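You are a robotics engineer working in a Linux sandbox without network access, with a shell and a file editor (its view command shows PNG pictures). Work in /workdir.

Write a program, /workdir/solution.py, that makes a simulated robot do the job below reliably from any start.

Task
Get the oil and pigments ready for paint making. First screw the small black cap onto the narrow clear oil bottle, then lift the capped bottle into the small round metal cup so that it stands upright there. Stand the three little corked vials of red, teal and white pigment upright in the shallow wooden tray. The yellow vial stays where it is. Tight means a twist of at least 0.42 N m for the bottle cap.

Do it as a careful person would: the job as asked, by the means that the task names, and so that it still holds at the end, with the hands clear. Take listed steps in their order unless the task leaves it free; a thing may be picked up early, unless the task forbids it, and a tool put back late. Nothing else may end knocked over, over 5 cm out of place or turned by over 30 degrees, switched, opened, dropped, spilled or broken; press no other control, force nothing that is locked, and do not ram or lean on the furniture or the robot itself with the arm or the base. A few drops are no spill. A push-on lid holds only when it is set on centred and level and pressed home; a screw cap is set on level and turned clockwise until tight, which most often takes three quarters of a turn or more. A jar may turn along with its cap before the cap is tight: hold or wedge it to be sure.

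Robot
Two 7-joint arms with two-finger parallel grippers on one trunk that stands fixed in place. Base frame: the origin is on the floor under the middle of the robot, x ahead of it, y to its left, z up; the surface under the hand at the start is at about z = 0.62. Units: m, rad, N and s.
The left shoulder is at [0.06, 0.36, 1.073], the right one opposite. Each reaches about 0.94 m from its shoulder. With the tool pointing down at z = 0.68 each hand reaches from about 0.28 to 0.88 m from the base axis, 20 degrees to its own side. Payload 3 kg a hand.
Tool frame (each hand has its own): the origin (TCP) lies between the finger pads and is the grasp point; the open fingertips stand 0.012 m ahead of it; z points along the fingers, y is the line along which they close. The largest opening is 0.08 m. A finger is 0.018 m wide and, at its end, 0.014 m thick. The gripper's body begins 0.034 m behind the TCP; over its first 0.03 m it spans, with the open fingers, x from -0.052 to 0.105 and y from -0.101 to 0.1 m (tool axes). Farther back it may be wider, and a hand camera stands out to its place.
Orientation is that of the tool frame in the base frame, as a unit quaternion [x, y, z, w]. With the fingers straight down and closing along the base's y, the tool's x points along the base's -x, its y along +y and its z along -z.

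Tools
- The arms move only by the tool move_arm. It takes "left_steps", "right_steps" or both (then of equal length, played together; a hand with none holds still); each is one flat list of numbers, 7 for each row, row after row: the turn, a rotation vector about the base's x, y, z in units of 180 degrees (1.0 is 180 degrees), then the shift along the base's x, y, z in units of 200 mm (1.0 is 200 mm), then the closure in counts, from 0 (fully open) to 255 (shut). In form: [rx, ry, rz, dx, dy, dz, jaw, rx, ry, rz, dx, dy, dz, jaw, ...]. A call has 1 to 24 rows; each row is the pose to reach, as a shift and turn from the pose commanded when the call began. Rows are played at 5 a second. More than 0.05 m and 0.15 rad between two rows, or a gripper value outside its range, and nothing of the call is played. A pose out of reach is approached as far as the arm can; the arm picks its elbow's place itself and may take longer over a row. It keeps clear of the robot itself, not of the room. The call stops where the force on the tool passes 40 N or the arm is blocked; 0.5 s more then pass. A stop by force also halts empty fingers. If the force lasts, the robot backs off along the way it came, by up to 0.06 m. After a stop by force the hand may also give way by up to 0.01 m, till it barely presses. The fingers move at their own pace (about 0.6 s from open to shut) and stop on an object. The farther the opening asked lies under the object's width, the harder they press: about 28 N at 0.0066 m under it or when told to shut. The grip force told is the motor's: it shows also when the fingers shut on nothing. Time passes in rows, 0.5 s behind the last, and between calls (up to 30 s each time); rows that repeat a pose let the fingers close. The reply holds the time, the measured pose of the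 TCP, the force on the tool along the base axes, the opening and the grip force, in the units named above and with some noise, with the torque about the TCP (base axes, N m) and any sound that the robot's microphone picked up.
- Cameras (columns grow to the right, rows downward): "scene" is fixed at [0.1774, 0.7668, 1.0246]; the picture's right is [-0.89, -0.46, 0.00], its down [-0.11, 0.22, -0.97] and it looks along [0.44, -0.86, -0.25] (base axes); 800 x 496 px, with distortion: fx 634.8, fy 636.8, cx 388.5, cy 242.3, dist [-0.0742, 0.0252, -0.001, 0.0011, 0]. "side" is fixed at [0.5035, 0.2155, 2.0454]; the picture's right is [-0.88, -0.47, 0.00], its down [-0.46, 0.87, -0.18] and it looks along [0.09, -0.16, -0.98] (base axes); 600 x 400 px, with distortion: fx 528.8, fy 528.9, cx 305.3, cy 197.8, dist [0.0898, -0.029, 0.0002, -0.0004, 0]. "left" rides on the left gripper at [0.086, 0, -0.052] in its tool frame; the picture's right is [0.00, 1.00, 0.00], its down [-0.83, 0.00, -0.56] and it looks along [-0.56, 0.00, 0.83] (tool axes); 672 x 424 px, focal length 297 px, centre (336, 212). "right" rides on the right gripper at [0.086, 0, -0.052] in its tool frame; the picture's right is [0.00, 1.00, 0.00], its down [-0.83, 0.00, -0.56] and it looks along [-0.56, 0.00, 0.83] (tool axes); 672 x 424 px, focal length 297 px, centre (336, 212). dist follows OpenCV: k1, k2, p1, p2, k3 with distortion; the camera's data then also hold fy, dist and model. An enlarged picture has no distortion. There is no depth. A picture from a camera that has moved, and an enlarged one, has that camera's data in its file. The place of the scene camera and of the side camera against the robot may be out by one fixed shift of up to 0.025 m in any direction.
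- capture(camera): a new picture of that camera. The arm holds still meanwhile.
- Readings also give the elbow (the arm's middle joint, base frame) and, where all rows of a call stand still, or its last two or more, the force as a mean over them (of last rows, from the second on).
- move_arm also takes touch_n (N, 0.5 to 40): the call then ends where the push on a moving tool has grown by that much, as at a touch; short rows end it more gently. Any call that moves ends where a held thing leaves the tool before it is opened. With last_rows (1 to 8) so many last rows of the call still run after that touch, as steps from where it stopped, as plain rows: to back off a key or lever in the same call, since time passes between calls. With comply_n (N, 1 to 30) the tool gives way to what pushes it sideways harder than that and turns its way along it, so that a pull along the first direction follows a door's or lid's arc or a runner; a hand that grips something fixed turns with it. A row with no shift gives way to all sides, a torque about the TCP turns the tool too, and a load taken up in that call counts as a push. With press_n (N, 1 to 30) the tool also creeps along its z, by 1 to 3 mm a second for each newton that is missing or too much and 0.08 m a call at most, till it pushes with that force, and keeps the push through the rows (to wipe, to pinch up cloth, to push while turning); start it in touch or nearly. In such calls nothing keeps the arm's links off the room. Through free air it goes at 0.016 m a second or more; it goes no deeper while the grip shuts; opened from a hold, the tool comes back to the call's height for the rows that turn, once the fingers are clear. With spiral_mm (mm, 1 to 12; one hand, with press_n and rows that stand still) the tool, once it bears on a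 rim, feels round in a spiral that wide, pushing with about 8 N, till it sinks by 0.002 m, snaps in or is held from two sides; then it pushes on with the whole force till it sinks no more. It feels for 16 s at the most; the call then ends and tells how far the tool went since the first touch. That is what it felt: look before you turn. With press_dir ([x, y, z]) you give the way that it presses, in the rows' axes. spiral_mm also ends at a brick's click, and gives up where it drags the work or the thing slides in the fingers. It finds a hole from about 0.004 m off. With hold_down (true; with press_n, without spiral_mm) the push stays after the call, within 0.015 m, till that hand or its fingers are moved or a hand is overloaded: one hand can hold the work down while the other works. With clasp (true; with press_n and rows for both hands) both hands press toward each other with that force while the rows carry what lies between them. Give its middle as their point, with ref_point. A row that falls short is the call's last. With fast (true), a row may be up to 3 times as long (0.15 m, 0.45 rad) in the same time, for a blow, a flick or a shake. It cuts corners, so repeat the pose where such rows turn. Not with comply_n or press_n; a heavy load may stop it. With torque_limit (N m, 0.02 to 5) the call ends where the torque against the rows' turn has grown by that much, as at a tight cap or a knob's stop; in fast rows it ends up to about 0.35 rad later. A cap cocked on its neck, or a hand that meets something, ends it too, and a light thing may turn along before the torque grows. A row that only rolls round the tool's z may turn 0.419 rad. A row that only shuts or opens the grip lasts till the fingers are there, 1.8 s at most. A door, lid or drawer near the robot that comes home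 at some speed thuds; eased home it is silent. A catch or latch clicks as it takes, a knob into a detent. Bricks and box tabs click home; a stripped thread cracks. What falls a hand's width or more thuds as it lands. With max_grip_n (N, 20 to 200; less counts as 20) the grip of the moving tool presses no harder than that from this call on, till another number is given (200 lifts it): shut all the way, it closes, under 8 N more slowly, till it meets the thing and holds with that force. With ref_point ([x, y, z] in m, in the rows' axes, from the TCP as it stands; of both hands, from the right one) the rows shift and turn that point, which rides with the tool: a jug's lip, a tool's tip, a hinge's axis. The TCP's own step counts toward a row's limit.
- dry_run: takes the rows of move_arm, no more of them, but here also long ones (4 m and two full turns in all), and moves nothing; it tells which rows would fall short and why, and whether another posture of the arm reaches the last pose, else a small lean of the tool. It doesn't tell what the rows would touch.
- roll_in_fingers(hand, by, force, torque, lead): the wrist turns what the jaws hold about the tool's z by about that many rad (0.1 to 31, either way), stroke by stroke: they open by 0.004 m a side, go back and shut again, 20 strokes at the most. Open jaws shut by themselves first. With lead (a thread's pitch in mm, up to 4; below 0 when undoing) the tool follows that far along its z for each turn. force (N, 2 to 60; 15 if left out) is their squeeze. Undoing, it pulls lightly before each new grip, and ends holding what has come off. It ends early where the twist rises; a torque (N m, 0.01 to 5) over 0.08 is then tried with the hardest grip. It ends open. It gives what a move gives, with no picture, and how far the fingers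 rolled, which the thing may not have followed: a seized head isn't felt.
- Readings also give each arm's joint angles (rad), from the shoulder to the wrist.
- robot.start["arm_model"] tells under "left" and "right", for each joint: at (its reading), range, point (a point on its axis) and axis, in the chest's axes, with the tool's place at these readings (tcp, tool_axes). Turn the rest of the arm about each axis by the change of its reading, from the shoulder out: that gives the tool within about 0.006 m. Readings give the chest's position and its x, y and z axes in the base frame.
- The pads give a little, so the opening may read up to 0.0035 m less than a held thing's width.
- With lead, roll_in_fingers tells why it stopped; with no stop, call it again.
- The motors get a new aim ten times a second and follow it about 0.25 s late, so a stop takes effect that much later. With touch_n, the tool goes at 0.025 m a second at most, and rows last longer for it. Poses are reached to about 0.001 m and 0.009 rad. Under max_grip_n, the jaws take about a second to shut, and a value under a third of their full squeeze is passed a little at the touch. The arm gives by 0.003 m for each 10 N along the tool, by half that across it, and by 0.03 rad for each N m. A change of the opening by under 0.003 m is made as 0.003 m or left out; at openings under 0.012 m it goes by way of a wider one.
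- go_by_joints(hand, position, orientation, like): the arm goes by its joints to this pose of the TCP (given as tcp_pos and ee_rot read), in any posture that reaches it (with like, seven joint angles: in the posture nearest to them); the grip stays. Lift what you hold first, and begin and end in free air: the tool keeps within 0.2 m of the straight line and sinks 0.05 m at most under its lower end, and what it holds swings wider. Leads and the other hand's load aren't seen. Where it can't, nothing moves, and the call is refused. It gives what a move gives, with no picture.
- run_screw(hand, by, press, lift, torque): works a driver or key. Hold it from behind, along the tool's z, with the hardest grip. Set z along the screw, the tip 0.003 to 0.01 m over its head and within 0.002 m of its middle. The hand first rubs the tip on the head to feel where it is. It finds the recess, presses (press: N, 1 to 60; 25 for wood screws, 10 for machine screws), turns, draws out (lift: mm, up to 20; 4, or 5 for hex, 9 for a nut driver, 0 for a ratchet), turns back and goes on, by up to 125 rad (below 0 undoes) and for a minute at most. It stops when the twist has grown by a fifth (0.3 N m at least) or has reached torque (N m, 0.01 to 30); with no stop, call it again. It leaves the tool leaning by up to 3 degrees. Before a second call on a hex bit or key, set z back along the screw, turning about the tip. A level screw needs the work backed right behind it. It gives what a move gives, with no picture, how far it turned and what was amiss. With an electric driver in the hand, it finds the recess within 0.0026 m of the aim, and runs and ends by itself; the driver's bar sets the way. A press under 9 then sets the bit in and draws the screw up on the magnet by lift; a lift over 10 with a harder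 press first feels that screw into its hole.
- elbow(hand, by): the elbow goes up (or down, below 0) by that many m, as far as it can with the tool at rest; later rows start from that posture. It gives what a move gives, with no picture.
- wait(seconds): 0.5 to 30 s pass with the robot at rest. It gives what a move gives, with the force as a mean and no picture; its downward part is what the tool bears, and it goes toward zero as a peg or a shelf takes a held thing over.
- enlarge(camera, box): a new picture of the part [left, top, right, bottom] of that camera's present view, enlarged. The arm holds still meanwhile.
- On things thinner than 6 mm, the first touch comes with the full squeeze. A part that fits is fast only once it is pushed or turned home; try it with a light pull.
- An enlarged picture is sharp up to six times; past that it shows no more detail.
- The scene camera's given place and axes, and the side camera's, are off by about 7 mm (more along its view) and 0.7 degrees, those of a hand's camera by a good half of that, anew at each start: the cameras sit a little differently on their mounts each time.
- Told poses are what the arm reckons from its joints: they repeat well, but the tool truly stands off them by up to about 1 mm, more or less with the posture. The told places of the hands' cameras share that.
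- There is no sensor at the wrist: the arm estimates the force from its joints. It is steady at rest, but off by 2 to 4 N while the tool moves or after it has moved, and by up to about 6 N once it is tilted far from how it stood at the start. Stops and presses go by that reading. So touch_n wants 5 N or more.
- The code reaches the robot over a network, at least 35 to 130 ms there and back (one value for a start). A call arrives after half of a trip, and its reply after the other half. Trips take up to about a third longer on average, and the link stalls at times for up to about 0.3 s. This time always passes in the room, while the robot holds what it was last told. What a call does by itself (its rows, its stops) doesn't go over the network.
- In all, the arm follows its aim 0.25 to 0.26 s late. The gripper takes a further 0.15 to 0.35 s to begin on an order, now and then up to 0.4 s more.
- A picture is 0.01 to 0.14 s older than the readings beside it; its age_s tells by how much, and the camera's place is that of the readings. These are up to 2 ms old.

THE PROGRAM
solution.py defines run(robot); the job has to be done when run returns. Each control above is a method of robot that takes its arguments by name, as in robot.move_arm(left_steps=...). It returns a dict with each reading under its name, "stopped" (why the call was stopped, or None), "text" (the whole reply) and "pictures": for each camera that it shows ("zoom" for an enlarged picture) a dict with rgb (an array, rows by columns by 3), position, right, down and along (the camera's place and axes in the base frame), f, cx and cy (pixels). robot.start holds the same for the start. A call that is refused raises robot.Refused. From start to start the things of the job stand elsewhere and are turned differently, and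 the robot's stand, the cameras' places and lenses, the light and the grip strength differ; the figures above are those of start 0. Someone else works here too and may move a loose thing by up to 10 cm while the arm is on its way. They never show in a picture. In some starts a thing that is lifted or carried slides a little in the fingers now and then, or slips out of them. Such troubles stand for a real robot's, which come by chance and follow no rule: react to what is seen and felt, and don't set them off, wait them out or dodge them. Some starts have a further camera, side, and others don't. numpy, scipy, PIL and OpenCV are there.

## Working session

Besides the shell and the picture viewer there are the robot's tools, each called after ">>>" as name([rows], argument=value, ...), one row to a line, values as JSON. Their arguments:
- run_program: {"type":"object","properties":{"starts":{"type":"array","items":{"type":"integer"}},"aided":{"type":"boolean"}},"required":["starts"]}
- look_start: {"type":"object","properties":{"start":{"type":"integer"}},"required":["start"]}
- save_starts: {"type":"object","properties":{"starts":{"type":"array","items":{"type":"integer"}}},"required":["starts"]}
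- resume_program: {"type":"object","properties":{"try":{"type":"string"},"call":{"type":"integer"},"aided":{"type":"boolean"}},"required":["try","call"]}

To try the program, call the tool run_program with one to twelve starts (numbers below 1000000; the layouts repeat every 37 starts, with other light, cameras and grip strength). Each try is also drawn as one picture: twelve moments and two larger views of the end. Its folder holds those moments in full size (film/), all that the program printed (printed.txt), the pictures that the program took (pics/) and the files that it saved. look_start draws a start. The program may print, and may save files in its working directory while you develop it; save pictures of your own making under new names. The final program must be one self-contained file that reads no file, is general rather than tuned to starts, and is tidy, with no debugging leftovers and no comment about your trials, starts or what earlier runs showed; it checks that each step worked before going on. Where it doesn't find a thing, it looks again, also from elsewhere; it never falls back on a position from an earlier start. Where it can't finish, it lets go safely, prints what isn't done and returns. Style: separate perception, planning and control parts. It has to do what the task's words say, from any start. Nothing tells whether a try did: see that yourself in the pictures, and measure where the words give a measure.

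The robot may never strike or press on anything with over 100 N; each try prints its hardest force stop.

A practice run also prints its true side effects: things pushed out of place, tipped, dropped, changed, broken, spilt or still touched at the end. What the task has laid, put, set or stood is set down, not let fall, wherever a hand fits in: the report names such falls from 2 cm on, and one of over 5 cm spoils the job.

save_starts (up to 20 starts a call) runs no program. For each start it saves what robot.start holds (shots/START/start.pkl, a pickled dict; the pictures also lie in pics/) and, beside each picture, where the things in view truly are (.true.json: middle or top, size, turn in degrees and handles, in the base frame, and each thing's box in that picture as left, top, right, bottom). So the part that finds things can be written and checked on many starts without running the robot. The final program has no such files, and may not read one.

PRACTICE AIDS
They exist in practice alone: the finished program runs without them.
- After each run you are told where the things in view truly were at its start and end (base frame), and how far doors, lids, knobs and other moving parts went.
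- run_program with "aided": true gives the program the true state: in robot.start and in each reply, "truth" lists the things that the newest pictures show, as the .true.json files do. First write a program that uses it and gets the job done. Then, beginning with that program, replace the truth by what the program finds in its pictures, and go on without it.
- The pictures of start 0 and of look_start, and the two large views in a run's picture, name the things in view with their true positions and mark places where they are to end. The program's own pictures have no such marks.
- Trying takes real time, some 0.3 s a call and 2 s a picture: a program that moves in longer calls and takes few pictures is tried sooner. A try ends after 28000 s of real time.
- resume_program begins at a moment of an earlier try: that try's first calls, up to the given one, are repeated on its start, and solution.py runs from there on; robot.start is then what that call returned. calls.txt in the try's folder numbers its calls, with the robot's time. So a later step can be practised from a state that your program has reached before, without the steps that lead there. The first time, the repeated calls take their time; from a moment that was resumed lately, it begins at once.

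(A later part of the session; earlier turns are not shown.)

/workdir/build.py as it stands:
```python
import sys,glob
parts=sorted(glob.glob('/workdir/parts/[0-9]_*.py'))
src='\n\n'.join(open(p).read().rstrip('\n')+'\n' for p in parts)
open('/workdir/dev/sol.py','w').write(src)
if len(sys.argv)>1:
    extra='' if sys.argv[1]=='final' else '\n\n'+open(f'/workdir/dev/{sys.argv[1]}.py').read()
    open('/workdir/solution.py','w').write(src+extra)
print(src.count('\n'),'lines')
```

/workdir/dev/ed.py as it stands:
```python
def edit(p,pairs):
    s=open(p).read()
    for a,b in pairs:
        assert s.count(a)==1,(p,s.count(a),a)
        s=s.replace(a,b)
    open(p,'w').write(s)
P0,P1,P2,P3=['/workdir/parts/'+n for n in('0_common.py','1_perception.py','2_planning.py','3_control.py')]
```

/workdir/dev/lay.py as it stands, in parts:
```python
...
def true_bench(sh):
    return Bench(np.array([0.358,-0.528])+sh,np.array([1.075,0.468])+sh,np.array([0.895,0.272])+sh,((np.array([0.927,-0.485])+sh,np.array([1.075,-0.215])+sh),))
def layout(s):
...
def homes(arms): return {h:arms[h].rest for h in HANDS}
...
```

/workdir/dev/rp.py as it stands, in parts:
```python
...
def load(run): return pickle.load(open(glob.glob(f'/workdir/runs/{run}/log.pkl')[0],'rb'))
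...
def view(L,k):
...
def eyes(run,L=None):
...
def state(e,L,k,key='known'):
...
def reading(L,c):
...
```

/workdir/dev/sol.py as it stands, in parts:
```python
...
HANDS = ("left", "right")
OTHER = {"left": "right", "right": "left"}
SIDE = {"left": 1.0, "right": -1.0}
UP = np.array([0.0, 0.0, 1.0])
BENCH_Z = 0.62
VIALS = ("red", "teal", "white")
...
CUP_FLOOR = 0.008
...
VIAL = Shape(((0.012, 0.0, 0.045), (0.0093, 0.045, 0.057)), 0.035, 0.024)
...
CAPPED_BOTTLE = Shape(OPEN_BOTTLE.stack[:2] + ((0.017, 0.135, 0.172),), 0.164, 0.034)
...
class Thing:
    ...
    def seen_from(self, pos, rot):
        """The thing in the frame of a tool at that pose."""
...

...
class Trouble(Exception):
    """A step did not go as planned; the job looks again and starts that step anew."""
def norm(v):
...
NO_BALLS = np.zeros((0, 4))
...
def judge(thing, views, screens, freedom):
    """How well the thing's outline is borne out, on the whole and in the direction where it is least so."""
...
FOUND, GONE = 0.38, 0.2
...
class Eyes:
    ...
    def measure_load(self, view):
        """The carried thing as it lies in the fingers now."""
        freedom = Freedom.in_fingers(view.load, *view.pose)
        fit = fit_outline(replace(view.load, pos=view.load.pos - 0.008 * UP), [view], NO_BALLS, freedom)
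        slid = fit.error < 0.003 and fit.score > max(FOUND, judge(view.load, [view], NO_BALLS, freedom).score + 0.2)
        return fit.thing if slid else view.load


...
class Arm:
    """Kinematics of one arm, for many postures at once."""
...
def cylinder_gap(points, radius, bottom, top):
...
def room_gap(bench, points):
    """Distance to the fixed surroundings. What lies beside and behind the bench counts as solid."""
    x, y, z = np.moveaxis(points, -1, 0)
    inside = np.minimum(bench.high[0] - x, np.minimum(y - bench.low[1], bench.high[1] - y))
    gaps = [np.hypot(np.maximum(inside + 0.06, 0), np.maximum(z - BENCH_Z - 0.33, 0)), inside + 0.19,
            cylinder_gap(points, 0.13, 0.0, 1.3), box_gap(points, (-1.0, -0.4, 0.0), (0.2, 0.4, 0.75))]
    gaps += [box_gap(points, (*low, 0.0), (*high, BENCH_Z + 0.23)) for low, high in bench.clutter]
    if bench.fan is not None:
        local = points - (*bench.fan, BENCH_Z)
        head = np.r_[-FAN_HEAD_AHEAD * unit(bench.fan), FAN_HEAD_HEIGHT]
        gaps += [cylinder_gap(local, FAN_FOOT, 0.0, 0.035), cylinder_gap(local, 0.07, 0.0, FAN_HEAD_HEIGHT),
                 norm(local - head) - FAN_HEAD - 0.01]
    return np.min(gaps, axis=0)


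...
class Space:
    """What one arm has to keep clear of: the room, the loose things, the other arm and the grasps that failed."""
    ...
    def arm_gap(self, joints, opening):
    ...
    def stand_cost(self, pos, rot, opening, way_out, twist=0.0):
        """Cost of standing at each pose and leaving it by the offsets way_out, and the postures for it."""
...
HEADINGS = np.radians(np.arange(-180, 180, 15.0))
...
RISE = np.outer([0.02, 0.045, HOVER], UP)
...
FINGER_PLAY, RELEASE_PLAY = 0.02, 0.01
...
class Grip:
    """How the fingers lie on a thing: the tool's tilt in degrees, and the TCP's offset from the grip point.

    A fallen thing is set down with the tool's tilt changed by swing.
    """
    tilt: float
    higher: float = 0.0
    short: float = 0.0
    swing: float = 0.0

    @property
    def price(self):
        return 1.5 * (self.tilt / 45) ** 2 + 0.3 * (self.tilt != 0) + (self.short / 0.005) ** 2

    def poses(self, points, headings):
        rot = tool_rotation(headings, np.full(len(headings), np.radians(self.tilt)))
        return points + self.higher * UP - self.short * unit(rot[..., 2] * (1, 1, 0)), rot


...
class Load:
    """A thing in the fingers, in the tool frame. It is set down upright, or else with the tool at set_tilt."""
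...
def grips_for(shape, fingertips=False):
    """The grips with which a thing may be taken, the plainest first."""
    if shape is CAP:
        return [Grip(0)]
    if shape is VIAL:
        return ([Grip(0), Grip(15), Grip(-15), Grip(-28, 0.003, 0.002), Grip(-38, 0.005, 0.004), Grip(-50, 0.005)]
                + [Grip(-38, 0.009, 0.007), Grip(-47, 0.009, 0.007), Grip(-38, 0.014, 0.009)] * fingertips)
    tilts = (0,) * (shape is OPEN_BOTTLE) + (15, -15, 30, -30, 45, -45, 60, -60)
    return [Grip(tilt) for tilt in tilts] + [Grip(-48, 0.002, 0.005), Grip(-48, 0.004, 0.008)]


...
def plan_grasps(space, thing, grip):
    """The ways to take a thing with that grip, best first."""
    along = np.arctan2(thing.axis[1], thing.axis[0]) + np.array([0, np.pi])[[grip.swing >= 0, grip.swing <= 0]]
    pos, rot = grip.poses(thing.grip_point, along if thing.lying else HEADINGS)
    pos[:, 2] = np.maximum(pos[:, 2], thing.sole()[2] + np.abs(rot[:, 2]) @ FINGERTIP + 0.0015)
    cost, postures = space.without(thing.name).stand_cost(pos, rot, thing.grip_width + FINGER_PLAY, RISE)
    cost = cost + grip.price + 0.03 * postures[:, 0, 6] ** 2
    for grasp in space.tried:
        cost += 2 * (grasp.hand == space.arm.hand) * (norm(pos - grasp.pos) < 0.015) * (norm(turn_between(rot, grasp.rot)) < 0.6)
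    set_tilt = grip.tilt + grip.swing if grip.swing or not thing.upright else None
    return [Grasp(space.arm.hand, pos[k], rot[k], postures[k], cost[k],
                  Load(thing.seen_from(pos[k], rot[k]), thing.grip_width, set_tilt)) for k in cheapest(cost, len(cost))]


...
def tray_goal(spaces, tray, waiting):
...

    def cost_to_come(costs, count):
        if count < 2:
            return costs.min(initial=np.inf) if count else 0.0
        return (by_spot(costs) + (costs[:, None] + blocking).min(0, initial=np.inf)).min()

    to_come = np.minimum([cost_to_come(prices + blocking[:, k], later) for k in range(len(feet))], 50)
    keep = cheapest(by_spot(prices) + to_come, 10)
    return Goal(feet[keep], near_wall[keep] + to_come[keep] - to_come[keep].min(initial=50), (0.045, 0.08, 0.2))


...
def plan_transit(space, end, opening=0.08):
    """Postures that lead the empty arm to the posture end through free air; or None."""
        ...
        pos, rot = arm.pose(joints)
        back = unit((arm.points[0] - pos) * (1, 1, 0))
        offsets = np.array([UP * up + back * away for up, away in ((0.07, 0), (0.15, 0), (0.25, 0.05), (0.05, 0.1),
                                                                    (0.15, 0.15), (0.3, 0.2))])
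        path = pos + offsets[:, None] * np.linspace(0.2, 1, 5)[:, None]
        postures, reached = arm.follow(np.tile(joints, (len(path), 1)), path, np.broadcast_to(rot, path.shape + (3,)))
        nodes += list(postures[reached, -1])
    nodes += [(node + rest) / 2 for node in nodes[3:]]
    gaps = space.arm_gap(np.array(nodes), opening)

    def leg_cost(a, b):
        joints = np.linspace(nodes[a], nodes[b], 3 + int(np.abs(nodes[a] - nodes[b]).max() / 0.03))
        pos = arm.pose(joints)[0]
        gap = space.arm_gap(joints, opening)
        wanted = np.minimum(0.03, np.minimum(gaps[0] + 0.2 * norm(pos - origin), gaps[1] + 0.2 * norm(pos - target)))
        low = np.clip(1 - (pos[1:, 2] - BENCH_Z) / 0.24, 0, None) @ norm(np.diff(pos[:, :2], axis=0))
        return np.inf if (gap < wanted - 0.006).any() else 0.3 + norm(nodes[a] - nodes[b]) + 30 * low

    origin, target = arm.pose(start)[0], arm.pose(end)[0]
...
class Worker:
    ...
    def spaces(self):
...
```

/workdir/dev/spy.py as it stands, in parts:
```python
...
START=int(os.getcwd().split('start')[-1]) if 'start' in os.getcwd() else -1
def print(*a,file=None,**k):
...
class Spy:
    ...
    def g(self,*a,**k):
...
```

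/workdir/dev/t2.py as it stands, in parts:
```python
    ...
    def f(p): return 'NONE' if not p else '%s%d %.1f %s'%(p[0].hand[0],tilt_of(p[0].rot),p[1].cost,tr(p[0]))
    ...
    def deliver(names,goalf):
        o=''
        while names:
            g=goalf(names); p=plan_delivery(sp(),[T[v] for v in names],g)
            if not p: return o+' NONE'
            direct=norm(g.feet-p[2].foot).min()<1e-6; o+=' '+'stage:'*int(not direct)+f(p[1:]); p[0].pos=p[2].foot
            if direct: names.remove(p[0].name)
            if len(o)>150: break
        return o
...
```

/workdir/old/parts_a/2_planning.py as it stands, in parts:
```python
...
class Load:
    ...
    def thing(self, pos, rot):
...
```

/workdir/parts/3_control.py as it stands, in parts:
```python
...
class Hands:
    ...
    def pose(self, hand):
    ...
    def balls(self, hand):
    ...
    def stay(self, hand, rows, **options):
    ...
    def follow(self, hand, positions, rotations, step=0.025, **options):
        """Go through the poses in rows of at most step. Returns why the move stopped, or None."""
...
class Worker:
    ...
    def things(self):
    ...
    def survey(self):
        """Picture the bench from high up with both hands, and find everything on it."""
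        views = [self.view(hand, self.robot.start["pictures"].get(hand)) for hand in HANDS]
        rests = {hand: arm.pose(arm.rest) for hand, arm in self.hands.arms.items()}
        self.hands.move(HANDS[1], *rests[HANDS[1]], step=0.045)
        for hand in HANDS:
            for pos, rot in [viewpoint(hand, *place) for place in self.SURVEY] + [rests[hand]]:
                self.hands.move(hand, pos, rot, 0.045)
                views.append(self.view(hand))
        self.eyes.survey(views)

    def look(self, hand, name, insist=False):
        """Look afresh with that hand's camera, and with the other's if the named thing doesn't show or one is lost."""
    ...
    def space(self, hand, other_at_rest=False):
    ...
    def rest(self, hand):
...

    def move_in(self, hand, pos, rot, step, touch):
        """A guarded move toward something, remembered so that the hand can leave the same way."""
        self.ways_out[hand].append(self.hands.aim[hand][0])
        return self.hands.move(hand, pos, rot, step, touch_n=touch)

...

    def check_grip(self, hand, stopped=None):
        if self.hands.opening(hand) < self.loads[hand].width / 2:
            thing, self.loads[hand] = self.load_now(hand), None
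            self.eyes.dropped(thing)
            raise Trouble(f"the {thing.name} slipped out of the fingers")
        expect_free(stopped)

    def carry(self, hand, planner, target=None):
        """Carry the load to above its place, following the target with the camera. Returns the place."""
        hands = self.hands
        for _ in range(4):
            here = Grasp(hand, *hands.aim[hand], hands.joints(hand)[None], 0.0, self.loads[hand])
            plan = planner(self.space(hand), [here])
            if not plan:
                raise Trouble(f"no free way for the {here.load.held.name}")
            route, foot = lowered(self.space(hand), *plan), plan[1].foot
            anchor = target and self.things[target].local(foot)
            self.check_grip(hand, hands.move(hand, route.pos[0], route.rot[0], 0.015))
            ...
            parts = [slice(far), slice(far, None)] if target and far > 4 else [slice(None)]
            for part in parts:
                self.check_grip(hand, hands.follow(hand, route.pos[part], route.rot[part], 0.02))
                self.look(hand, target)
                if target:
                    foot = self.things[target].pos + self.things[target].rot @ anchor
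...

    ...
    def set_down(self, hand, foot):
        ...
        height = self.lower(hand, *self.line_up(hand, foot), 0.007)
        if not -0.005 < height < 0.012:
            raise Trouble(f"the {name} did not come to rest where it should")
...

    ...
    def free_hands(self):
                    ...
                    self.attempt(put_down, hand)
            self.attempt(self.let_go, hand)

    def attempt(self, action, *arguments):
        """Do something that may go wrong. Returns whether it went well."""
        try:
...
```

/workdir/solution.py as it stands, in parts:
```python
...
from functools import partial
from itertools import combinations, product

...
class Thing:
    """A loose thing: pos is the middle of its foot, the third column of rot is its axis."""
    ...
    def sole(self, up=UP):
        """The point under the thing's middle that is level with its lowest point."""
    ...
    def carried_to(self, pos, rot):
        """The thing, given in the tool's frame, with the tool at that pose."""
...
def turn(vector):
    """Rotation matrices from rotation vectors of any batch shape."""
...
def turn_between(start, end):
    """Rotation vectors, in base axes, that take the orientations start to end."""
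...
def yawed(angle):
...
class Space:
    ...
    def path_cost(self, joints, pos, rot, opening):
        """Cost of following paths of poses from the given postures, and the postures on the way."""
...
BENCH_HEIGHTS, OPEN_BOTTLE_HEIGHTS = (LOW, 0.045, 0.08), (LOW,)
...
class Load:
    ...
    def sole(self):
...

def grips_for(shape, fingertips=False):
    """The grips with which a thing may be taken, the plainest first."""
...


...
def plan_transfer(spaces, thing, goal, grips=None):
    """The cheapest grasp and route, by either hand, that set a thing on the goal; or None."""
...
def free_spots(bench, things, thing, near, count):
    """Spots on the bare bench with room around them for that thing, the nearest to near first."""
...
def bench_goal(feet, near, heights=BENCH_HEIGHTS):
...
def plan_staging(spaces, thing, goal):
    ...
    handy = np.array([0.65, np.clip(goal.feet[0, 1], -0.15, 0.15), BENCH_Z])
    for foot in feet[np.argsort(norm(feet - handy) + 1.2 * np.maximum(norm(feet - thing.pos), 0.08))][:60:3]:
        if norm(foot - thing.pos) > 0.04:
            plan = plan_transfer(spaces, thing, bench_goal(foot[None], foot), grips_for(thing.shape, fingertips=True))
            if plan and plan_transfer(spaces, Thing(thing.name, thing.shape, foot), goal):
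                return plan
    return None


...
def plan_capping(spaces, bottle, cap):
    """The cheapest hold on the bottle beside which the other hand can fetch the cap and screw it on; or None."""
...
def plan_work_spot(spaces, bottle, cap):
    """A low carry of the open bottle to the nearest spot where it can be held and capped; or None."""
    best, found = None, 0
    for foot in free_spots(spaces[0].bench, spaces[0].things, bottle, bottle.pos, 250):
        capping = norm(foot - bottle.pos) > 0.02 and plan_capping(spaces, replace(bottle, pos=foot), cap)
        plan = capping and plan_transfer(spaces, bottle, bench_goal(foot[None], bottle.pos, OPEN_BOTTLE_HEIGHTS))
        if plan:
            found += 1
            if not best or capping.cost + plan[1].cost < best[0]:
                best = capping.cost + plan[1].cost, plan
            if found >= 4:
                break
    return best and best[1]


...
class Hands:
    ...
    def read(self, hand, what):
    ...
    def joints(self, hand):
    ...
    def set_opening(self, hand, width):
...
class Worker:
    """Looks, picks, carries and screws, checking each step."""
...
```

```bash
cd /workdir && export OMP_NUM_THREADS=1 OPENBLAS_NUM_THREADS=1; cp -r parts old/parts_b; python3 - <<'E'
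import sys; sys.path.insert(0,'dev')
from ed import *
edit(P1,[('''        slid = fit.error < 0.003 and fit.score > max(FOUND, judge(view.load, [view], NO_BALLS, freedom).score + 0.2)''',
'''        slid = fit.error < 0.005 and fit.score > max(0.28, judge(view.load, [view], NO_BALLS, freedom).score + 0.2)''')])
edit(P2,[('''        wanted = np.minimum(0.03, np.minimum(gaps[0] + 0.2 * norm(pos - origin), gaps[1] + 0.2 * norm(pos - target)))
        low = np.clip(1 - (pos[1:, 2] - BENCH_Z) / 0.24, 0, None) @ norm(np.diff(pos[:, :2], axis=0))
        return np.inf if (gap < wanted - 0.006).any() else 0.3 + norm(nodes[a] - nodes[b]) + 30 * low
''','''        wanted = np.minimum(0.03, np.minimum(gaps[0] + 0.2 * norm(pos - origin), gaps[1] + 0.2 * norm(pos - target))) - 0.006
        if (gap < np.minimum(wanted, 0.005)).any():
            return np.inf
        low = np.clip(1 - (pos[1:, 2] - BENCH_Z) / 0.24, 0, None) @ norm(np.diff(pos[:, :2], axis=0))
        return 0.3 + norm(nodes[a] - nodes[b]) + 30 * low + 400 * (wanted - gap).max(initial=0)
'''),
('''    gaps = space.arm_gap(np.array(nodes), opening)

''','''    gaps = space.arm_gap(np.array(nodes[:2]), opening)

'''),
('''(0.045, 0.08, 0.2))''','''(0.052, 0.08, 0.2))'''),
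('''            cylinder_gap(points, 0.13, 0.0, 1.3), box''','''            cylinder_gap(points, 0.12, 0.0, 1.3), box''')])
edit(P3,[('''        for hand in HANDS:
            self.rest(hand)
        views, unseen''','''        self.rest_both()
        views, unseen'''),
('''    def move_in(self''','''    def rest_both(self):
        """The arm that reaches farther across goes back first."""
        for hand in sorted(HANDS, key=lambda hand: SIDE[hand] * self.hands.pose(hand)[0][1]):
            self.rest(hand)

    def move_in(self'''),
('''    def check_grip(self, hand, stopped=None):
''','''    def check_grip(self, hand, stopped=None):
        if "left the tool" in str(self.hands.readings["stopped"]):
            self.hands.stay(hand, 3)
'''),
('''            for part in parts:
                self.check_grip(hand, hands.follow(hand, route.pos[part], route.rot[part], 0.02))
                self.look(hand, target)
''','''            sole = here.load.sole
            for part in parts:
                if norm(here.load.sole - sole) > 0.007:
                    raise Trouble(f"the {here.load.held.name} has slid in the fingers")
                self.check_grip(hand, hands.follow(hand, route.pos[part], route.rot[part], 0.02))
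                self.look(hand, target)
'''),
('''        if not -0.005 < height < 0.012:''','''        if not -0.005 < height < 0.02:'''),
('''            self.attempt(self.let_go, hand)

''','''            self.attempt(self.let_go, hand)
        self.attempt(self.rest_both)

'''),
('''        for hand in HANDS:
            self.worker.rest(hand)
        self.checked''','''        self.worker.rest_both()
        self.checked'''),
])
E
python3 build.py; sed -n '/def overview/,/self.missing = set/p' parts/3_control.py | head -5;  cat > dev/a.py <<'E'
from rp import *
run='020_start14'; L=load(run); e=eyes(run,L); state(e,L,30,'after'); del e.things['cap']
arms={h:Arm(L['start'],h) for h in HANDS}
for c in (106,):
    r=reading(L,c); q={h:np.array(r[h+'_joint angles']) for h in HANDS}
    for h in HANDS[1:]:
        sp=Space(arms[h],q[h],e.bench,list(e.things.values()),arms[OTHER[h]].balls(q[OTHER[h]],r[OTHER[h]+'_opening']))
        t=time.time(); w=plan_transit(sp,arms[h].rest,r[h+'_opening'])
        print(c,h,q[h],w and [arms[h].pose(j)[0] for j in w],time.time()-t)
E
python3 dev/a.py
```

```text
1909 lines
    def overview(self):
        """Look over the bench from more and more places, until each thing has shown or the places are used up."""
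        self.rest_both()
        views, unseen = [], set(self.eyes.shapes)
        for hand, *pose in [(hand,) for hand in HANDS] + plan_viewpoints():
106 right [ 0.941  1.147  0.003  0.775 -0.002  1.225 -0.974] [array([ 0.483, -0.129,  1.143]), array([ 0.42, -0.34,  1.08])] 0.1842637062072754
```

```bash
cd /workdir && export OMP_NUM_THREADS=1 OPENBLAS_NUM_THREADS=1; python3 - <<'E'
import sys; sys.path.insert(0,'dev')
from ed import *
edit('dev/lay.py',[("np.array([0.895,0.272])+sh","np.array([0.880,0.265])+sh"),("np.array([0.927,-0.485])+sh,np.array([1.075,-0.215])+sh","np.array([0.922,-0.492])+sh,np.array([1.085,-0.22])+sh")])
edit('dev/t2.py',[("direct=norm(g.feet-p[2].foot).min()<1e-6; o+=' '+'stage:'*int(not direct)+f(p[1:]); p[0].pos=p[2].foot\n            if direct: names.remove(p[0].name)",
"direct=norm(g.feet-p[1].foot).min()<1e-6; o+=' '+'stage:'*int(not direct)+f(p); n=p[0].load.held.name; T[n].pos=p[1].foot\n            if direct: names.remove(n)")])
E
cd dev; (python3 t2.py $(seq 0 2 36) > a.txt 2>&1 &) ; python3 t2.py $(seq 1 2 35) > b.txt 2>&1; sleep 20; cat a.txt b.txt | sort -n
```

```text
0 n8 [0.584 0.334] move l0 0.9 w1 to [0.58  0.234] hold l az-40 0.0/5.8 w1 | cup r15 0.7 w1 | vials r-38 10.2 w2 r-38 11.0 w2 r-38 10.2 w1 23s
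1 n8 [0.499 0.283] move l15 3.9 w1 to [ 0.63  -0.056] hold r az80 0.2/3.1 w1 | cup r15 0.7 w1 | vials r-28 5.6 w2 r-28 4.8 w2 r15 5.4 w1 47s
2 n8 [0.417 0.33 ] (9.9) move l15 1.2 w1 to [0.44  0.304] hold l az-50 0.1/7.4 w2 | cup l-30 2.2 w1 | vials l0 0.8 w2 r0 1.0 w1 r0 1.2 w2 25s
3 n8 [0.381 0.236] move l15 1.6 w1 to [0.44  0.234] hold r az59 1.2/2.9 w1 | cup r30 1.5 w1 | vials r0 0.9 w1 r0 1.1 w1 r0 1.1 w1 18s
4 n8 [0.556 0.231] hold l az-40 0.0/2.4 w1 | cup r15 0.7 w1 | vials r0 0.7 w2 r0 0.7 w1 NONE 9s
5 n8 [0.594 0.406] move l0 1.0 w1 to [0.51  0.334] hold r az59 1.5/3.0 w1 | cup l-45 2.6 w1 | vials r15 2.2 w2 r0 2.2 w1 r15 2.5 w2 28s
6 n8 [0.519 0.197] (7.2) move l0 0.3 w1 to [0.55  0.194] hold l az-80 0.0/1.2 w1 | cup l-48 5.7 w1 | vials r-38 7.7 w2 r0 1.0 w2 l0 0.6 w2 31s
7 n8 [0.633 0.343] move l0 1.4 w1 to [0.55  0.254] hold l az-50 0.0/0.8 w1 | cup l15 1.3 w1 | vials r15 4.4 w1 r0 1.0 w2 r0 0.8 w1 26s
8 n8 [0.578 0.501] move l0 2.4 w1 to [0.55  0.274] hold l az-59 0.0/2.6 w1 | cup l15 1.0 w1 | vials r-28 4.1 w2 l-28 5.4 w2 r15 4.8 w1 47s
9 n8 [0.562 0.415] move l0 1.2 w1 to [0.55  0.274] hold l az-59 0.0/2.4 w1 | cup l-60 7.7 w1 | vials r15 2.0 w2 r0 0.8 w2 r-38 5.7 w2 40s
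10 n8 [ 0.554 -0.032] hold r az29 1.2/1.8 w1 | cup r15 1.0 w1 | vials r0 1.8 w1 r0 1.9 w1 r0 1.2 w1 7s
11 n8 [0.5   0.213] hold r az80 0.0/2.9 w1 | cup l-45 3.1 w1 | vials r-38 5.5 w1 r-28 5.3 w1 r15 4.7 w1 20s
12 n8 [0.5   0.334] move l0 0.8 w1 to [0.55  0.264] hold l az-40 1.1/7.4 w2 | cup r15 0.7 w1 | vials r15 2.3 w1 r15 2.8 w1 r0 3.0 w2 25s
13 n8 [0.502 0.207] (7.3) move l0 0.3 w1 to [0.49  0.174] hold l az-59 0.0/7.2 w1 | cup r15 0.8 w1 | vials r0 1.4 w1 r0 2.1 w2 r0 2.6 w2 22s
14 n8 [0.479 0.29 ] move l0 0.5 w1 to [0.53  0.284] hold l az-40 0.0/3.6 w1 | cup l15 0.9 w1 | vials r-38 9.8 w1 r-28 7.6 w2 r15 6.7 w1 28s
15 n8 [0.589 0.185] move l0 0.4 w1 to [0.56  0.224] hold l az-59 0.0/1.9 w1 | cup r15 0.8 w1 | vials r0 1.5 w1 r0 0.9 w2 r0 1.5 w1 20s
16 n8 [0.582 0.271] move l0 0.3 w1 to [0.55  0.254] hold l az-50 0.0/0.9 w1 | cup l-45 3.6 w1 | vials r0 1.2 w2 r15 1.7 w2 r0 0.8 w2 18s
17 n8 [0.586 0.182] hold l az-50 0.0/0.8 w1 | cup r15 0.7 w1 | vials r-28 5.8 w1 r-28 6.2 w2 r15 4.2 w1 13s
18 n8 [0.424 0.183] hold r az59 2.6/4.5 w1 | cup r15 1.0 w1 | vials r0 1.0 w1 r0 1.5 w1 r0 1.3 w2 8s
19 n8 [0.518 0.048] hold r az70 0.0/1.1 w1 | cup l15 1.3 w1 | vials r15 5.5 w1 r0 3.1 w1 r0 2.0 w2 11s
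20 n8 [0.675 0.038] move l0 0.5 w1 to [ 0.66  -0.016] hold r az70 0.0/0.8 w1 | cup l15 0.8 w1 | vials r-38 5.8 w1 r15 5.9 w2 r-28 5.3 w2 24s
21 n8 [0.617 0.307] move r30 6.0 w2 to [0.38  0.254] hold r az70 1.6/7.8 w1 | cup l15 1.5 w1 | vials r0 0.7 w1 r0 1.3 w2 r0 0.8 w1 34s
22 n8 [0.431 0.181] hold r az80 0.1/1.4 w1 | cup r45 2.8 w1 | vials r0 1.0 w2 r0 1.6 w2 r0 2.0 w1 14s
23 n8 [0.621 0.229] move r30 3.2 w2 to [0.56  0.174] hold l az-59 0.0/1.9 w1 | cup r45 2.9 w1 | vials r0 0.9 w2 r0 2.0 w2 r0 1.4 w1 31s
24 n8 [0.564 0.477] move l0 1.9 w1 to [0.46  0.334] hold r az59 1.9/3.4 w1 | cup l-48 5.1 w1 | vials r0 0.9 w2 r0 1.3 w2 stage:r-38 7.1 w2 r0 1.4 w2 36s
25 n8 [0.47  0.226] hold r az59 1.3/2.6 w1 | cup r45 4.7 w1 | vials r0 0.6 w2 r0 1.4 w2 r0 1.5 w1 15s
26 n8 [0.528 0.222] hold l az-40 0.0/2.8 w1 | cup r-48 11.6 w1 | vials r-15 4.4 w1 r0 4.1 w2 r15 4.7 w1 24s
27 n8 [0.635 0.439] move l0 1.6 w1 to [0.55  0.274] hold l az-59 0.0/2.4 w1 | cup l15 1.0 w1 | vials l-38 10.7 w2 r-38 8.9 w1 r-38 10.6 w2 38s
28 n8 [0.625 0.259] move r30 2.8 w2 to [0.56  0.224] hold l az-59 0.0/2.0 w1 | cup l-45 3.7 w1 | vials r15 1.8 w2 r0 2.7 w2 r0 1.9 w1 34s
29 n8 [0.676 0.281] move l30 5.1 w1 to [0.55  0.254] hold l az-50 0.0/1.5 w1 | cup r15 0.8 w1 | vials r-28 4.5 w2 r15 6.3 w2 r-15 4.3 w1 58s
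30 n8 [0.579 0.402] move l0 1.5 w1 to [0.46  0.364] hold r az59 1.8/6.2 w1 | cup l15 1.0 w1 | vials r-28 6.1 w2 r15 8.1 w1 l-28 6.0 w2 30s
31 n8 [0.686 0.453] move l30 3.4 w1 to [0.52  0.274] hold l az-59 0.0/2.7 w1 | cup l15 0.9 w1 | vials r15 3.2 w2 r15 2.4 w2 r15 2.2 w1 40s
32 n8 [0.544 0.297] (8.1) move l0 0.3 w1 to [0.51  0.284] hold r az59 1.2/7.4 w1 | cup l15 1.0 w1 | vials r-28 3.3 w2 r15 3.3 w1 stage:l0 3.9 w2 r-38 7.8 w1 38s
33 n7 [0.524 0.239] hold l az-50 0.0/2.9 w1 | cup r30 2.7 w1 | vials r15 2.9 w1 l0 2.3 w2 r15 2.4 w1 15s
34 n8 [0.589 0.269] move l0 0.4 w1 to [0.55  0.254] hold l az-50 0.0/0.8 w1 | cup l-45 3.5 w1 | vials r0 1.0 w1 r0 0.8 w2 r0 1.1 w1 18s
35 n8 [0.68  0.326] move l45 6.9 w1 to [0.58  0.224] hold l az-50 0.0/0.8 w1 | cup r15 0.8 w1 | vials r0 0.7 w1 r0 1.2 w1 NONE 30s
36 n8 [0.631 0.437] move l0 2.1 w1 to [0.52  0.284] hold l az-40 0.0/1.7 w1 | cup r45 2.5 w1 | vials l0 0.7 w2 l0 0.7 w2 r0 1.3 w1 28s
```

```bash
cd /workdir && export OMP_NUM_THREADS=1 OPENBLAS_NUM_THREADS=1; cat > dev/a.py <<'E'
from lay import *
for s in (4,35,24,32):
    st,T,B=layout(s); arms={h:Arm(st,h) for h in HANDS}
    print(s,B, arms['right'].points[0],arms['left'].points[0])
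    for n,t in T.items(): print('  ',n,t.pos[:2],'%.0f'%np.degrees(np.arctan2(t.rot[1,0],t.rot[0,0])),['%.3f'%norm((t.pos-arms[h].points[0])[:2]) for h in HANDS])
E
python3 dev/a.py; python3 mont.py pics/m.png 2 800 shots/4/pics/000_scene.png shots/35/pics/000_scene.png shots/4/pics/000_right.png shots/35/pics/000_right.png
```

```text
4 Bench(low=array([ 0.358, -0.528]), high=array([1.075, 0.468]), fan=array([0.88 , 0.265]), clutter=((array([ 0.922, -0.492]), array([ 1.085, -0.22 ])),)) [ 0.06  -0.36   1.073] [0.06  0.36  1.073]
   bottle [0.556 0.231] 119 ['0.512', '0.772']
   cup [ 0.763 -0.035] 18 ['0.806', '0.774']
   red [0.546 0.071] -74 ['0.565', '0.650']
   tray [ 0.561 -0.1  ] 1 ['0.680', '0.564']
   teal [ 0.707 -0.389] 114 ['0.990', '0.648']
   white [ 0.894 -0.314] 107 ['1.072', '0.835']
   cap [0.61 0.06] 0 ['0.626', '0.692']
   yellow [ 0.79 -0.3 ] 0 ['0.984', '0.732']
35 Bench(low=array([ 0.358, -0.478]), high=array([1.075, 0.518]), fan=array([0.88 , 0.315]), clutter=((array([ 0.922, -0.442]), array([ 1.085, -0.17 ])),)) [ 0.06  -0.36   1.073] [0.06  0.36  1.073]
   bottle [0.68  0.326] 82 ['0.621', '0.925']
   cup [0.75 0.11] 0 ['0.734', '0.835']
   red [ 0.844 -0.004] -151 ['0.864', '0.861']
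   tray [ 0.662 -0.054] 2 ['0.731', '0.675']
   teal [ 0.677 -0.175] 143 ['0.817', '0.644']
   white [ 0.687 -0.299] 104 ['0.910', '0.630']
   yellow [ 0.79 -0.25] 0 ['0.951', '0.738']
   cap [0.61 0.11] 0 ['0.604', '0.723']
24 Bench(low=array([ 0.358, -0.428]), high=array([1.075, 0.568]), fan=array([0.88 , 0.365]), clutter=((array([ 0.922, -0.392]), array([ 1.085, -0.12 ])),)) [ 0.06  -0.36   1.073] [0.06  0.36  1.073]
   bottle [0.564 0.477] -132 ['0.517', '0.977']
   cup [0.906 0.093] -18 ['0.887', '0.960']
   red [0.505 0.154] 23 ['0.490', '0.680']
   tray [ 0.612 -0.154] 50 ['0.754', '0.589']
   teal [0.534 0.022] -45 ['0.582', '0.609']
   white [ 0.848 -0.032] 47 ['0.880', '0.853']
   yellow [ 0.79 -0.2 ] 0 ['0.920', '0.747']
   cap [0.61 0.16] 0 ['0.585', '0.757']
32 Bench(low=array([ 0.408, -0.478]), high=array([1.125, 0.518]), fan=array([0.93 , 0.315]), clutter=((array([ 0.972, -0.442]), array([ 1.135, -0.17 ])),)) [ 0.06  -0.36   1.073] [0.06  0.36  1.073]
   bottle [0.544 0.297] 38 ['0.488', '0.816']
   cup [0.634 0.025] 48 ['0.665', '0.691']
   red [0.726 0.152] 15 ['0.698', '0.840']
   tray [ 0.826 -0.112] 101 ['0.900', '0.805']
   teal [ 0.456 -0.089] 158 ['0.599', '0.480']
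   white [ 0.57  -0.406] 177 ['0.920', '0.512']
   yellow [ 0.84 -0.25] 0 ['0.990', '0.788']
   cap [0.66 0.11] 0 ['0.650', '0.762']
```

View /workdir/pics/m.png

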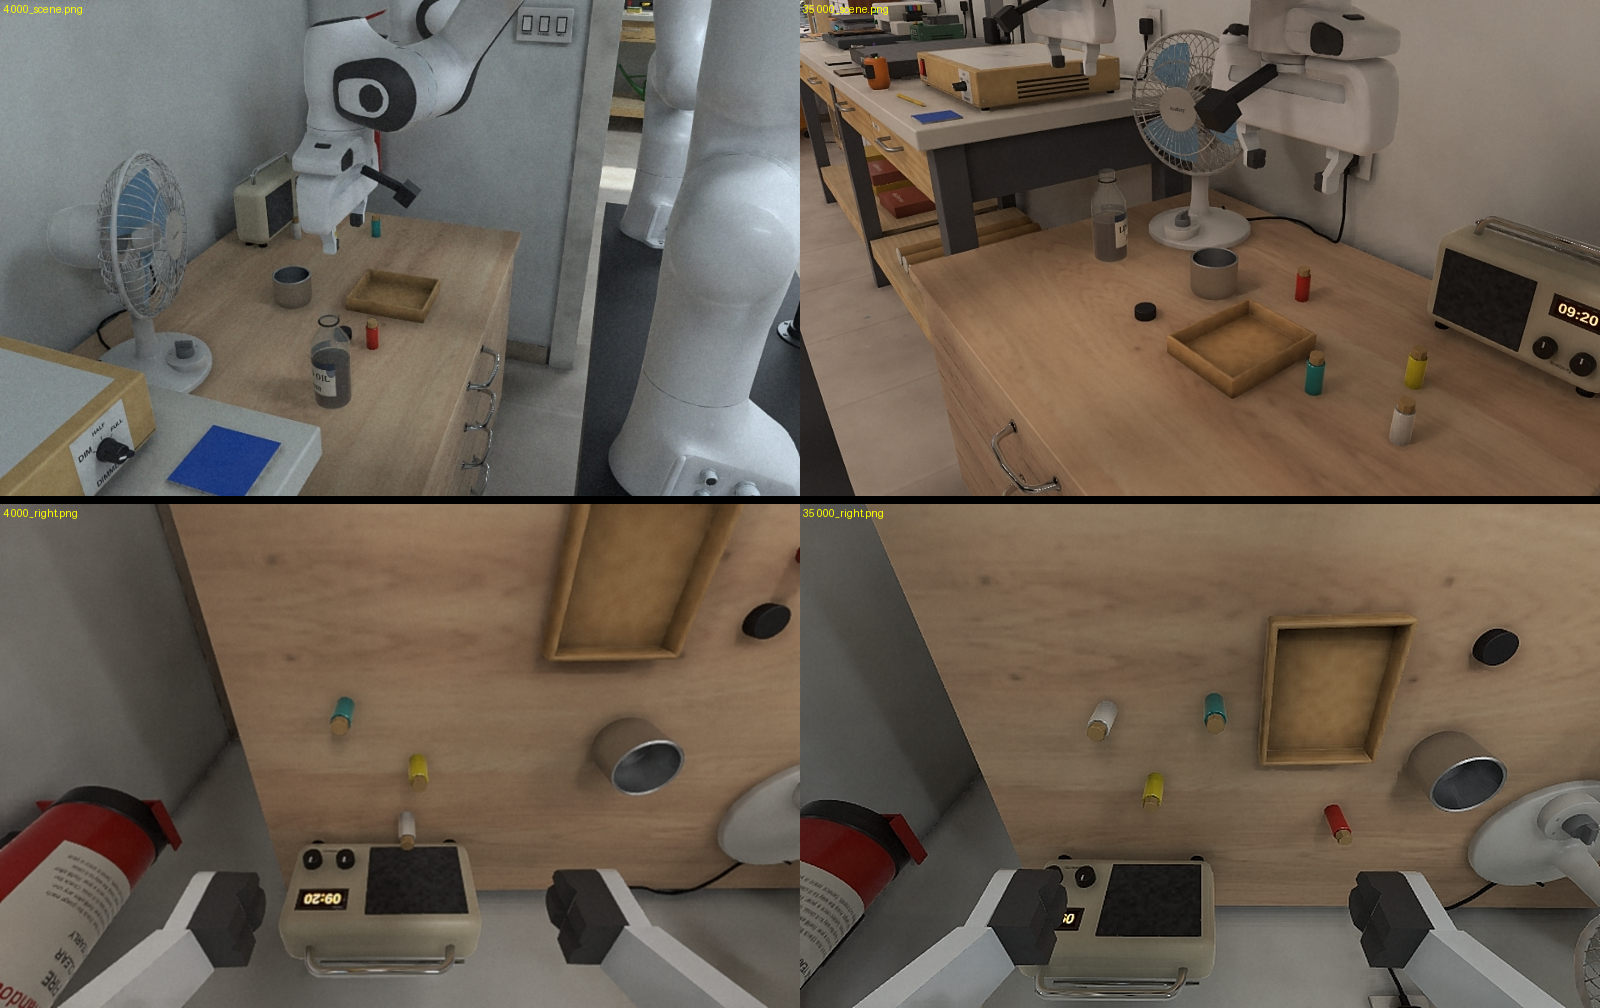

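```bash
cd /workdir && export OMP_NUM_THREADS=1 OPENBLAS_NUM_THREADS=1; cat > dev/a.py <<'E'
from lay import *
import sol
for s,n in ((4,'white'),(35,'red'),(24,'white')):
    st,T,B=layout(s); arms={h:Arm(st,h) for h in HANDS}; q=homes(arms)
    del T['cap']; T['bottle'].shape=CAPPED_BOTTLE; T['bottle'].pos=T['cup'].pos+UP*CUP_FLOOR
    for v in VIALS:
        if v!=n: del T[v]
    sol.HEADINGS=np.radians(np.arange(-180,180,3.0))
    for sp in spaces(arms,T,B,q):
        for higher,short in ((0.005,0.0),(0.005,0.004),(0.009,0.007),(0.014,0.009),(0.017,0.009),(0.017,0.007)):
            o=''
            for tilt in (-60,-55,-50,-46,-42,-38,-34,-30,-25,20,25,30,35,40,45):
                g=plan_grasps(sp,T[n],Grip(tilt,higher,short))
                if g: o+=' %d:n%d,c%.1f,h%d'%(tilt,len(g),g[0].cost-Grip(tilt,higher,short).price,np.degrees(np.arctan2(g[0].rot[1,2],g[0].rot[0,2])))
            if o: print(s,sp.arm.hand,higher,short,o,flush=True)
E
python3 dev/a.py
```

```text
4 right 0.005 0.0  -55:n2,c4.3,h-27 30:n4,c3.3,h9 35:n5,c2.2,h12 40:n7,c2.3,h12 45:n9,c3.3,h12
4 right 0.005 0.004  -55:n1,c4.2,h-29 -50:n2,c3.8,h-29 25:n3,c3.7,h6 30:n5,c2.4,h12 35:n7,c1.5,h15 40:n9,c1.6,h14 45:n9,c3.1,h12
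4 right 0.009 0.007  -55:n2,c3.5,h-29 -50:n4,c3.3,h-29 25:n7,c2.7,h6 30:n9,c1.7,h12 35:n11,c1.0,h15 40:n11,c1.1,h14 45:n11,c1.7,h15
4 right 0.014 0.009  -60:n3,c3.9,h-36 -55:n2,c3.3,h-29 -50:n6,c3.1,h-29 -46:n5,c3.8,h-2 20:n7,c3.4,h0 25:n9,c2.1,h6 30:n11,c1.3,h12 35:n11,c0.7,h15 40:n13,c0.8,h14 45:n13,c1.0,h15
4 right 0.017 0.009  -60:n3,c3.3,h-33 -55:n2,c3.2,h-29 -50:n6,c2.9,h-29 -46:n7,c3.6,h0 20:n7,c3.2,h0 25:n11,c2.0,h6 30:n11,c1.2,h12 35:n11,c0.7,h15 40:n13,c0.8,h14 45:n13,c1.0,h15
4 right 0.017 0.007  -60:n2,c3.3,h-33 -55:n3,c3.2,h-29 -50:n7,c3.2,h-29 20:n1,c3.9,h0 25:n9,c2.4,h6 30:n9,c1.5,h9 35:n11,c0.9,h15 40:n11,c1.0,h14 45:n11,c1.2,h15
24 right 0.009 0.007  -38:n7,c1.8,h15 -34:n2,c2.0,h21 35:n4,c1.7,h24 40:n2,c1.5,h24
24 right 0.014 0.009  -60:n3,c2.0,h-6 -55:n2,c2.0,h-6 -50:n5,c1.8,h-2 -46:n13,c1.6,h20 -42:n15,c1.4,h15 -38:n14,c1.3,h18 -34:n14,c1.4,h21 -30:n10,c1.9,h20 30:n10,c1.7,h24 35:n16,c1.1,h24 40:n20,c1.1,h24 45:n20,c1.3,h24
24 right 0.017 0.009  -60:n5,c1.9,h-6 -55:n6,c1.8,h-6 -50:n7,c1.6,h-2 -46:n15,c1.5,h18 -42:n16,c1.2,h15 -38:n16,c1.2,h18 -34:n15,c1.3,h18 -30:n12,c1.6,h20 30:n12,c1.4,h24 35:n18,c0.9,h24 40:n22,c0.9,h24 45:n22,c1.1,h24
24 right 0.017 0.007  -60:n3,c2.0,h-6 -55:n2,c2.0,h-6 -50:n5,c1.8,h-2 -46:n12,c1.6,h0 -42:n15,c1.4,h15 -38:n14,c1.3,h18 -34:n14,c1.5,h21 -30:n8,c2.2,h20 30:n8,c1.9,h24 35:n16,c1.1,h24 40:n20,c1.1,h24 45:n20,c1.3,h24
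```

```bash
cd /workdir && export OMP_NUM_THREADS=1 OPENBLAS_NUM_THREADS=1; python3 - <<'E'
import sys; sys.path.insert(0,'dev')
from ed import *
edit(P2,[('''    A fallen thing is set down with the tool's tilt changed by swing.
    """
    tilt: float
    higher: float = 0.0
    short: float = 0.0
    swing: float = 0.0
''','''    A fallen thing is set down with the tool's tilt changed by swing. A width is given where it isn't the usual one.
    """
    tilt: float
    higher: float = 0.0
    short: float = 0.0
    swing: float = 0.0
    width: float = None
'''),
('''        return ([Grip(0), Grip(15), Grip(-15), Grip(-28, 0.003, 0.002), Grip(-38, 0.005, 0.004), Grip(-50, 0.005)]
                + [Grip(-38, 0.009, 0.007), Grip(-47, 0.009, 0.007), Grip(-38, 0.014, 0.009)] * fingertips)
''','''        plain = [Grip(0), Grip(15), Grip(-15), Grip(-28, 0.003, 0.002), Grip(-38, 0.005, 0.004), Grip(38, 0.005, 0.004),
                 Grip(-50, 0.005)]
        far = [Grip(tilt, 0.009, 0.007) for tilt in (-38, 38, -47)]
        by_cork = [Grip(tilt, 0.022, short, width=2 * VIAL.stack[1][0]) for short in (0.007, 0.01) for tilt in (-38, 40)]
        return plain + (far + by_cork) * fingertips
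'''),
('''    pos, rot = grip.poses(thing.grip_point, along if thing.lying else HEADINGS)
''','''    outward, width = thing.pos - space.arm.points[0], grip.width or thing.grip_width
    pos, rot = grip.poses(thing.grip_point, along if thing.lying else np.r_[HEADINGS, np.arctan2(outward[1], outward[0])])
'''),
('''stand_cost(pos, rot, thing.grip_width + FINGER_PLAY, RISE)''','''stand_cost(pos, rot, width + FINGER_PLAY, RISE)'''),
('''Load(thing.seen_from(pos[k], rot[k]), thing.grip_width, set_tilt))''','''Load(thing.seen_from(pos[k], rot[k]), width, set_tilt))''')])
E
python3 build.py; cd dev; python3 t2.py 4 24 > a.txt & python3 t2.py 35 6; wait; cat a.txt; cat > a.py <<'E'
from lay import *
st,T,B=layout(35); arm=Arm(st,'right')
from scipy.optimize import minimize
r=minimize(lambda q:-norm(arm.pose(q)[0]-arm.points[0]),np.array([0.4,1.5,0,0.6,0,1.5,0]),bounds=list(zip(arm.low,arm.high))); print(r.fun,r.x,arm.low,arm.high,st['arm_model']['right']['range'])
E
python3 a.py
```

```text
1914 lines
35 n8 [0.68  0.326] move l45 6.9 w1 to [0.58  0.224] hold l az-50 0.0/0.8 w1 | cup r15 0.8 w1 | vials r0 0.7 w1 r0 1.2 w1 stage:r-38 13.5 w1 r38 10.8 w1 37s
6 n8 [0.519 0.197] (7.2) move l0 0.3 w1 to [0.55  0.194] hold l az-80 0.0/1.2 w1 | cup l-48 5.7 w1 | vials r-38 7.7 w2 r0 1.1 w2 l0 0.5 w2 31s
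4 n8 [0.556 0.231] hold l az-40 0.0/2.4 w1 | cup r15 0.7 w1 | vials l0 0.7 w2 r0 0.7 w1 r38 6.5 w2 11s
24 n8 [0.564 0.477] move l0 1.9 w1 to [0.46  0.334] hold r az59 1.9/3.4 w1 | cup l-48 5.1 w1 | vials r0 0.8 w2 r0 1.3 w2 stage:r-38 5.6 w2 r0 1.4 w2 38s
-0.9442815679504442 [ 0.397  1.499  0.511  0.467 -0.     0.19   1.852] [-2.862 -1.728 -2.862  0.42  -2.862 -0.576 -3.648] [2.862 1.728 2.862 3.037 2.862 3.124 2.077] [[-2.86234, 2.86234], [-1.72788, 1.72788], [-2.86234, 2.86234], [0.10472, 3.03687], [-2.86234, 2.86234], [-0.57596, 3.12414], [-3.64774, 2.07694]]
```

```bash
cd /workdir && export OMP_NUM_THREADS=1 OPENBLAS_NUM_THREADS=1; python3 - <<'E'
import sys; sys.path.insert(0,'dev')
from ed import *
edit(P2,[('''    for foot in feet[np.argsort(norm(feet - handy) + 1.2 * np.maximum(norm(feet - thing.pos), 0.08))][:60:3]:
        if norm(foot - thing.pos) > 0.04:
            plan = plan_transfer(spaces, thing, bench_goal(foot[None], foot), grips_for(thing.shape, fingertips=True))
            if plan and plan_transfer(spaces, Thing(thing.name, thing.shape, foot), goal):
                return plan
    return None
''','''    feet = feet[norm(feet - thing.pos) > 0.04]

    def options():
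        for foot in feet[np.argsort(norm(feet - handy) + 1.2 * np.maximum(norm(feet - thing.pos), 0.08))][:60:3]:
            plan = plan_transfer(spaces, thing, bench_goal(foot[None], foot), grips_for(thing.shape, fingertips=True))
            onward = plan and plan_transfer(spaces, Thing(thing.name, thing.shape, foot), goal)
            if onward:
                yield plan[1].cost + onward[1].cost, plan

    return best_of(options(), 4)
'''),
('''    best, found = None, 0
    for foot in free_spots(spaces[0].bench, spaces[0].things, bottle, bottle.pos, 250):
        capping = norm(foot - bottle.pos) > 0.02 and plan_capping(spaces, replace(bottle, pos=foot), cap)
        plan = capping and plan_transfer(spaces, bottle, bench_goal(foot[None], bottle.pos, OPEN_BOTTLE_HEIGHTS))
        if plan:
            found += 1
            if not best or capping.cost + plan[1].cost < best[0]:
                best = capping.cost + plan[1].cost, plan
            if found >= 4:
                break
    return best and best[1]
''','''    def options():
        for foot in free_spots(spaces[0].bench, spaces[0].things, bottle, bottle.pos, 250):
            capping = norm(foot - bottle.pos) > 0.02 and plan_capping(spaces, replace(bottle, pos=foot), cap)
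            plan = capping and plan_transfer(spaces, bottle, bench_goal(foot[None], bottle.pos, OPEN_BOTTLE_HEIGHTS))
            if plan:
                yield capping.cost + plan[1].cost, plan

    return best_of(options(), 4)
'''),
('''def grips_for(''','''def best_of(options, count):
    """The cheapest plan among the first few of the (cost, plan) pairs; or None."""
    return min(islice(options, count), key=lambda option: option[0], default=(np.inf, None))[1]


def grips_for(''')])
edit(P0,[("combinations, product","combinations, islice, product")])
E
cat > dev/sab_part.py <<'E'
# ---- dev: lets things fall on purpose.  start: [(name or 'vial', 'start'|'end', tilt, height of the sole, nth carry)]
SAB=__SAB__
_todo=list(SAB.get(START,[])); _count=Counter()
def _drop(self,hand,tilt,height):
    H=self.hands; pos,rot=H.aim[hand]; load=self.loads[hand]; sp=self.space(hand); best=None
    for yaw in (0,0.5,-0.5,1,-1,1.6,-1.6):
      for sign in (1,-1):
        r=yawed(yaw)@rot@turn(np.radians([0,sign*tilt,0])); z=BENCH_Z+height+pos[2]-load.held.carried_to(pos,r).sole()[2]
        top=np.r_[pos[:2],max(z,pos[2])+0.03]; end=np.r_[pos[:2],z]; sh=np.linspace(0,1,10)
        P=np.vstack([top]*10+[(top+end)/2,end]); R=np.concatenate([turn(np.outer(sh,turn_between(rot,r)))@rot,[r,r]])
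        c=sp.path_cost(H.joints(hand)[None],P[None],R[None],0.04)[0][0]+abs(yaw)
        if np.isfinite(c) and (not best or c<best[0]): best=c,P,R
    if not best: print('SAB no pose, plain drop')
    else: H.follow(hand,best[1],best[2],0.02)
    H.set_opening(hand,0.06); H.stay(hand,3); H.set_opening(hand,0.0); print('SAB dropped',load.held.name,H.pose(hand)[0].round(3)); self.check_grip(hand)
def _maybe(self,hand,when):
    L=self.loads[hand]; n='vial' if L.held.shape is VIAL else 'capped' if L.held.shape is CAPPED_BOTTLE else L.held.name
    if when=='start': _count[n]+=1
    for x in _todo:
        if x[0]==n and x[1]==when and x[4]==_count[n]: _todo.remove(x); _drop(self,hand,x[2],x[3])
_carry=Worker.carry
def carry(self,hand,*a):
    _maybe(self,hand,'start'); r=_carry(self,hand,*a); _maybe(self,hand,'end'); return r
Worker.carry=carry
E
cat > dev/mksab.py <<'E'
import sys,subprocess
open('/workdir/dev/sab.py','w').write(open('/workdir/dev/spy.py').read()+'\n'+open('/workdir/dev/sab_part.py').read().replace('__SAB__',sys.argv[1]))
subprocess.run(['python3','/workdir/build.py','sab'])
E
python3 dev/mksab.py "{17:[('cap','start',75,0.06,1),('vial','start',45,0.04,1)],18:[('cap','start',75,0.12,1),('vial','end',40,0.06,2)],19:[('cap','end',0,0.2,1),('vial','end',40,0.06,3)],20:[('cap','start',50,0.17,1),('vial','start',45,0.04,2)],21:[('capped','start',40,0.02,1)],22:[('cap','end',30,0.2,1),('vial','end',30,0.06,1)],23:[('capped','start',45,0.02,1),('vial','end',0,0.055,2)],25:[('capped','end',0,0.08,1),('vial','start',50,0.04,3)]}"; tail -5 solution.py; cd dev; python3 t2.py 35
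```

```text
1920 lines
        if x[0]==n and x[1]==when and x[4]==_count[n]: _todo.remove(x); _drop(self,hand,x[2],x[3])
_carry=Worker.carry
def carry(self,hand,*a):
    _maybe(self,hand,'start'); r=_carry(self,hand,*a); _maybe(self,hand,'end'); return r
Worker.carry=carry
35 n8 [0.68  0.326] move l45 6.9 w1 to [0.58  0.224] hold l az-50 0.0/0.8 w1 | cup r15 0.8 w1 | vials r0 0.7 w1 r0 1.2 w1 stage:r-38 10.8 w1 r15 2.0 w2 49s
```

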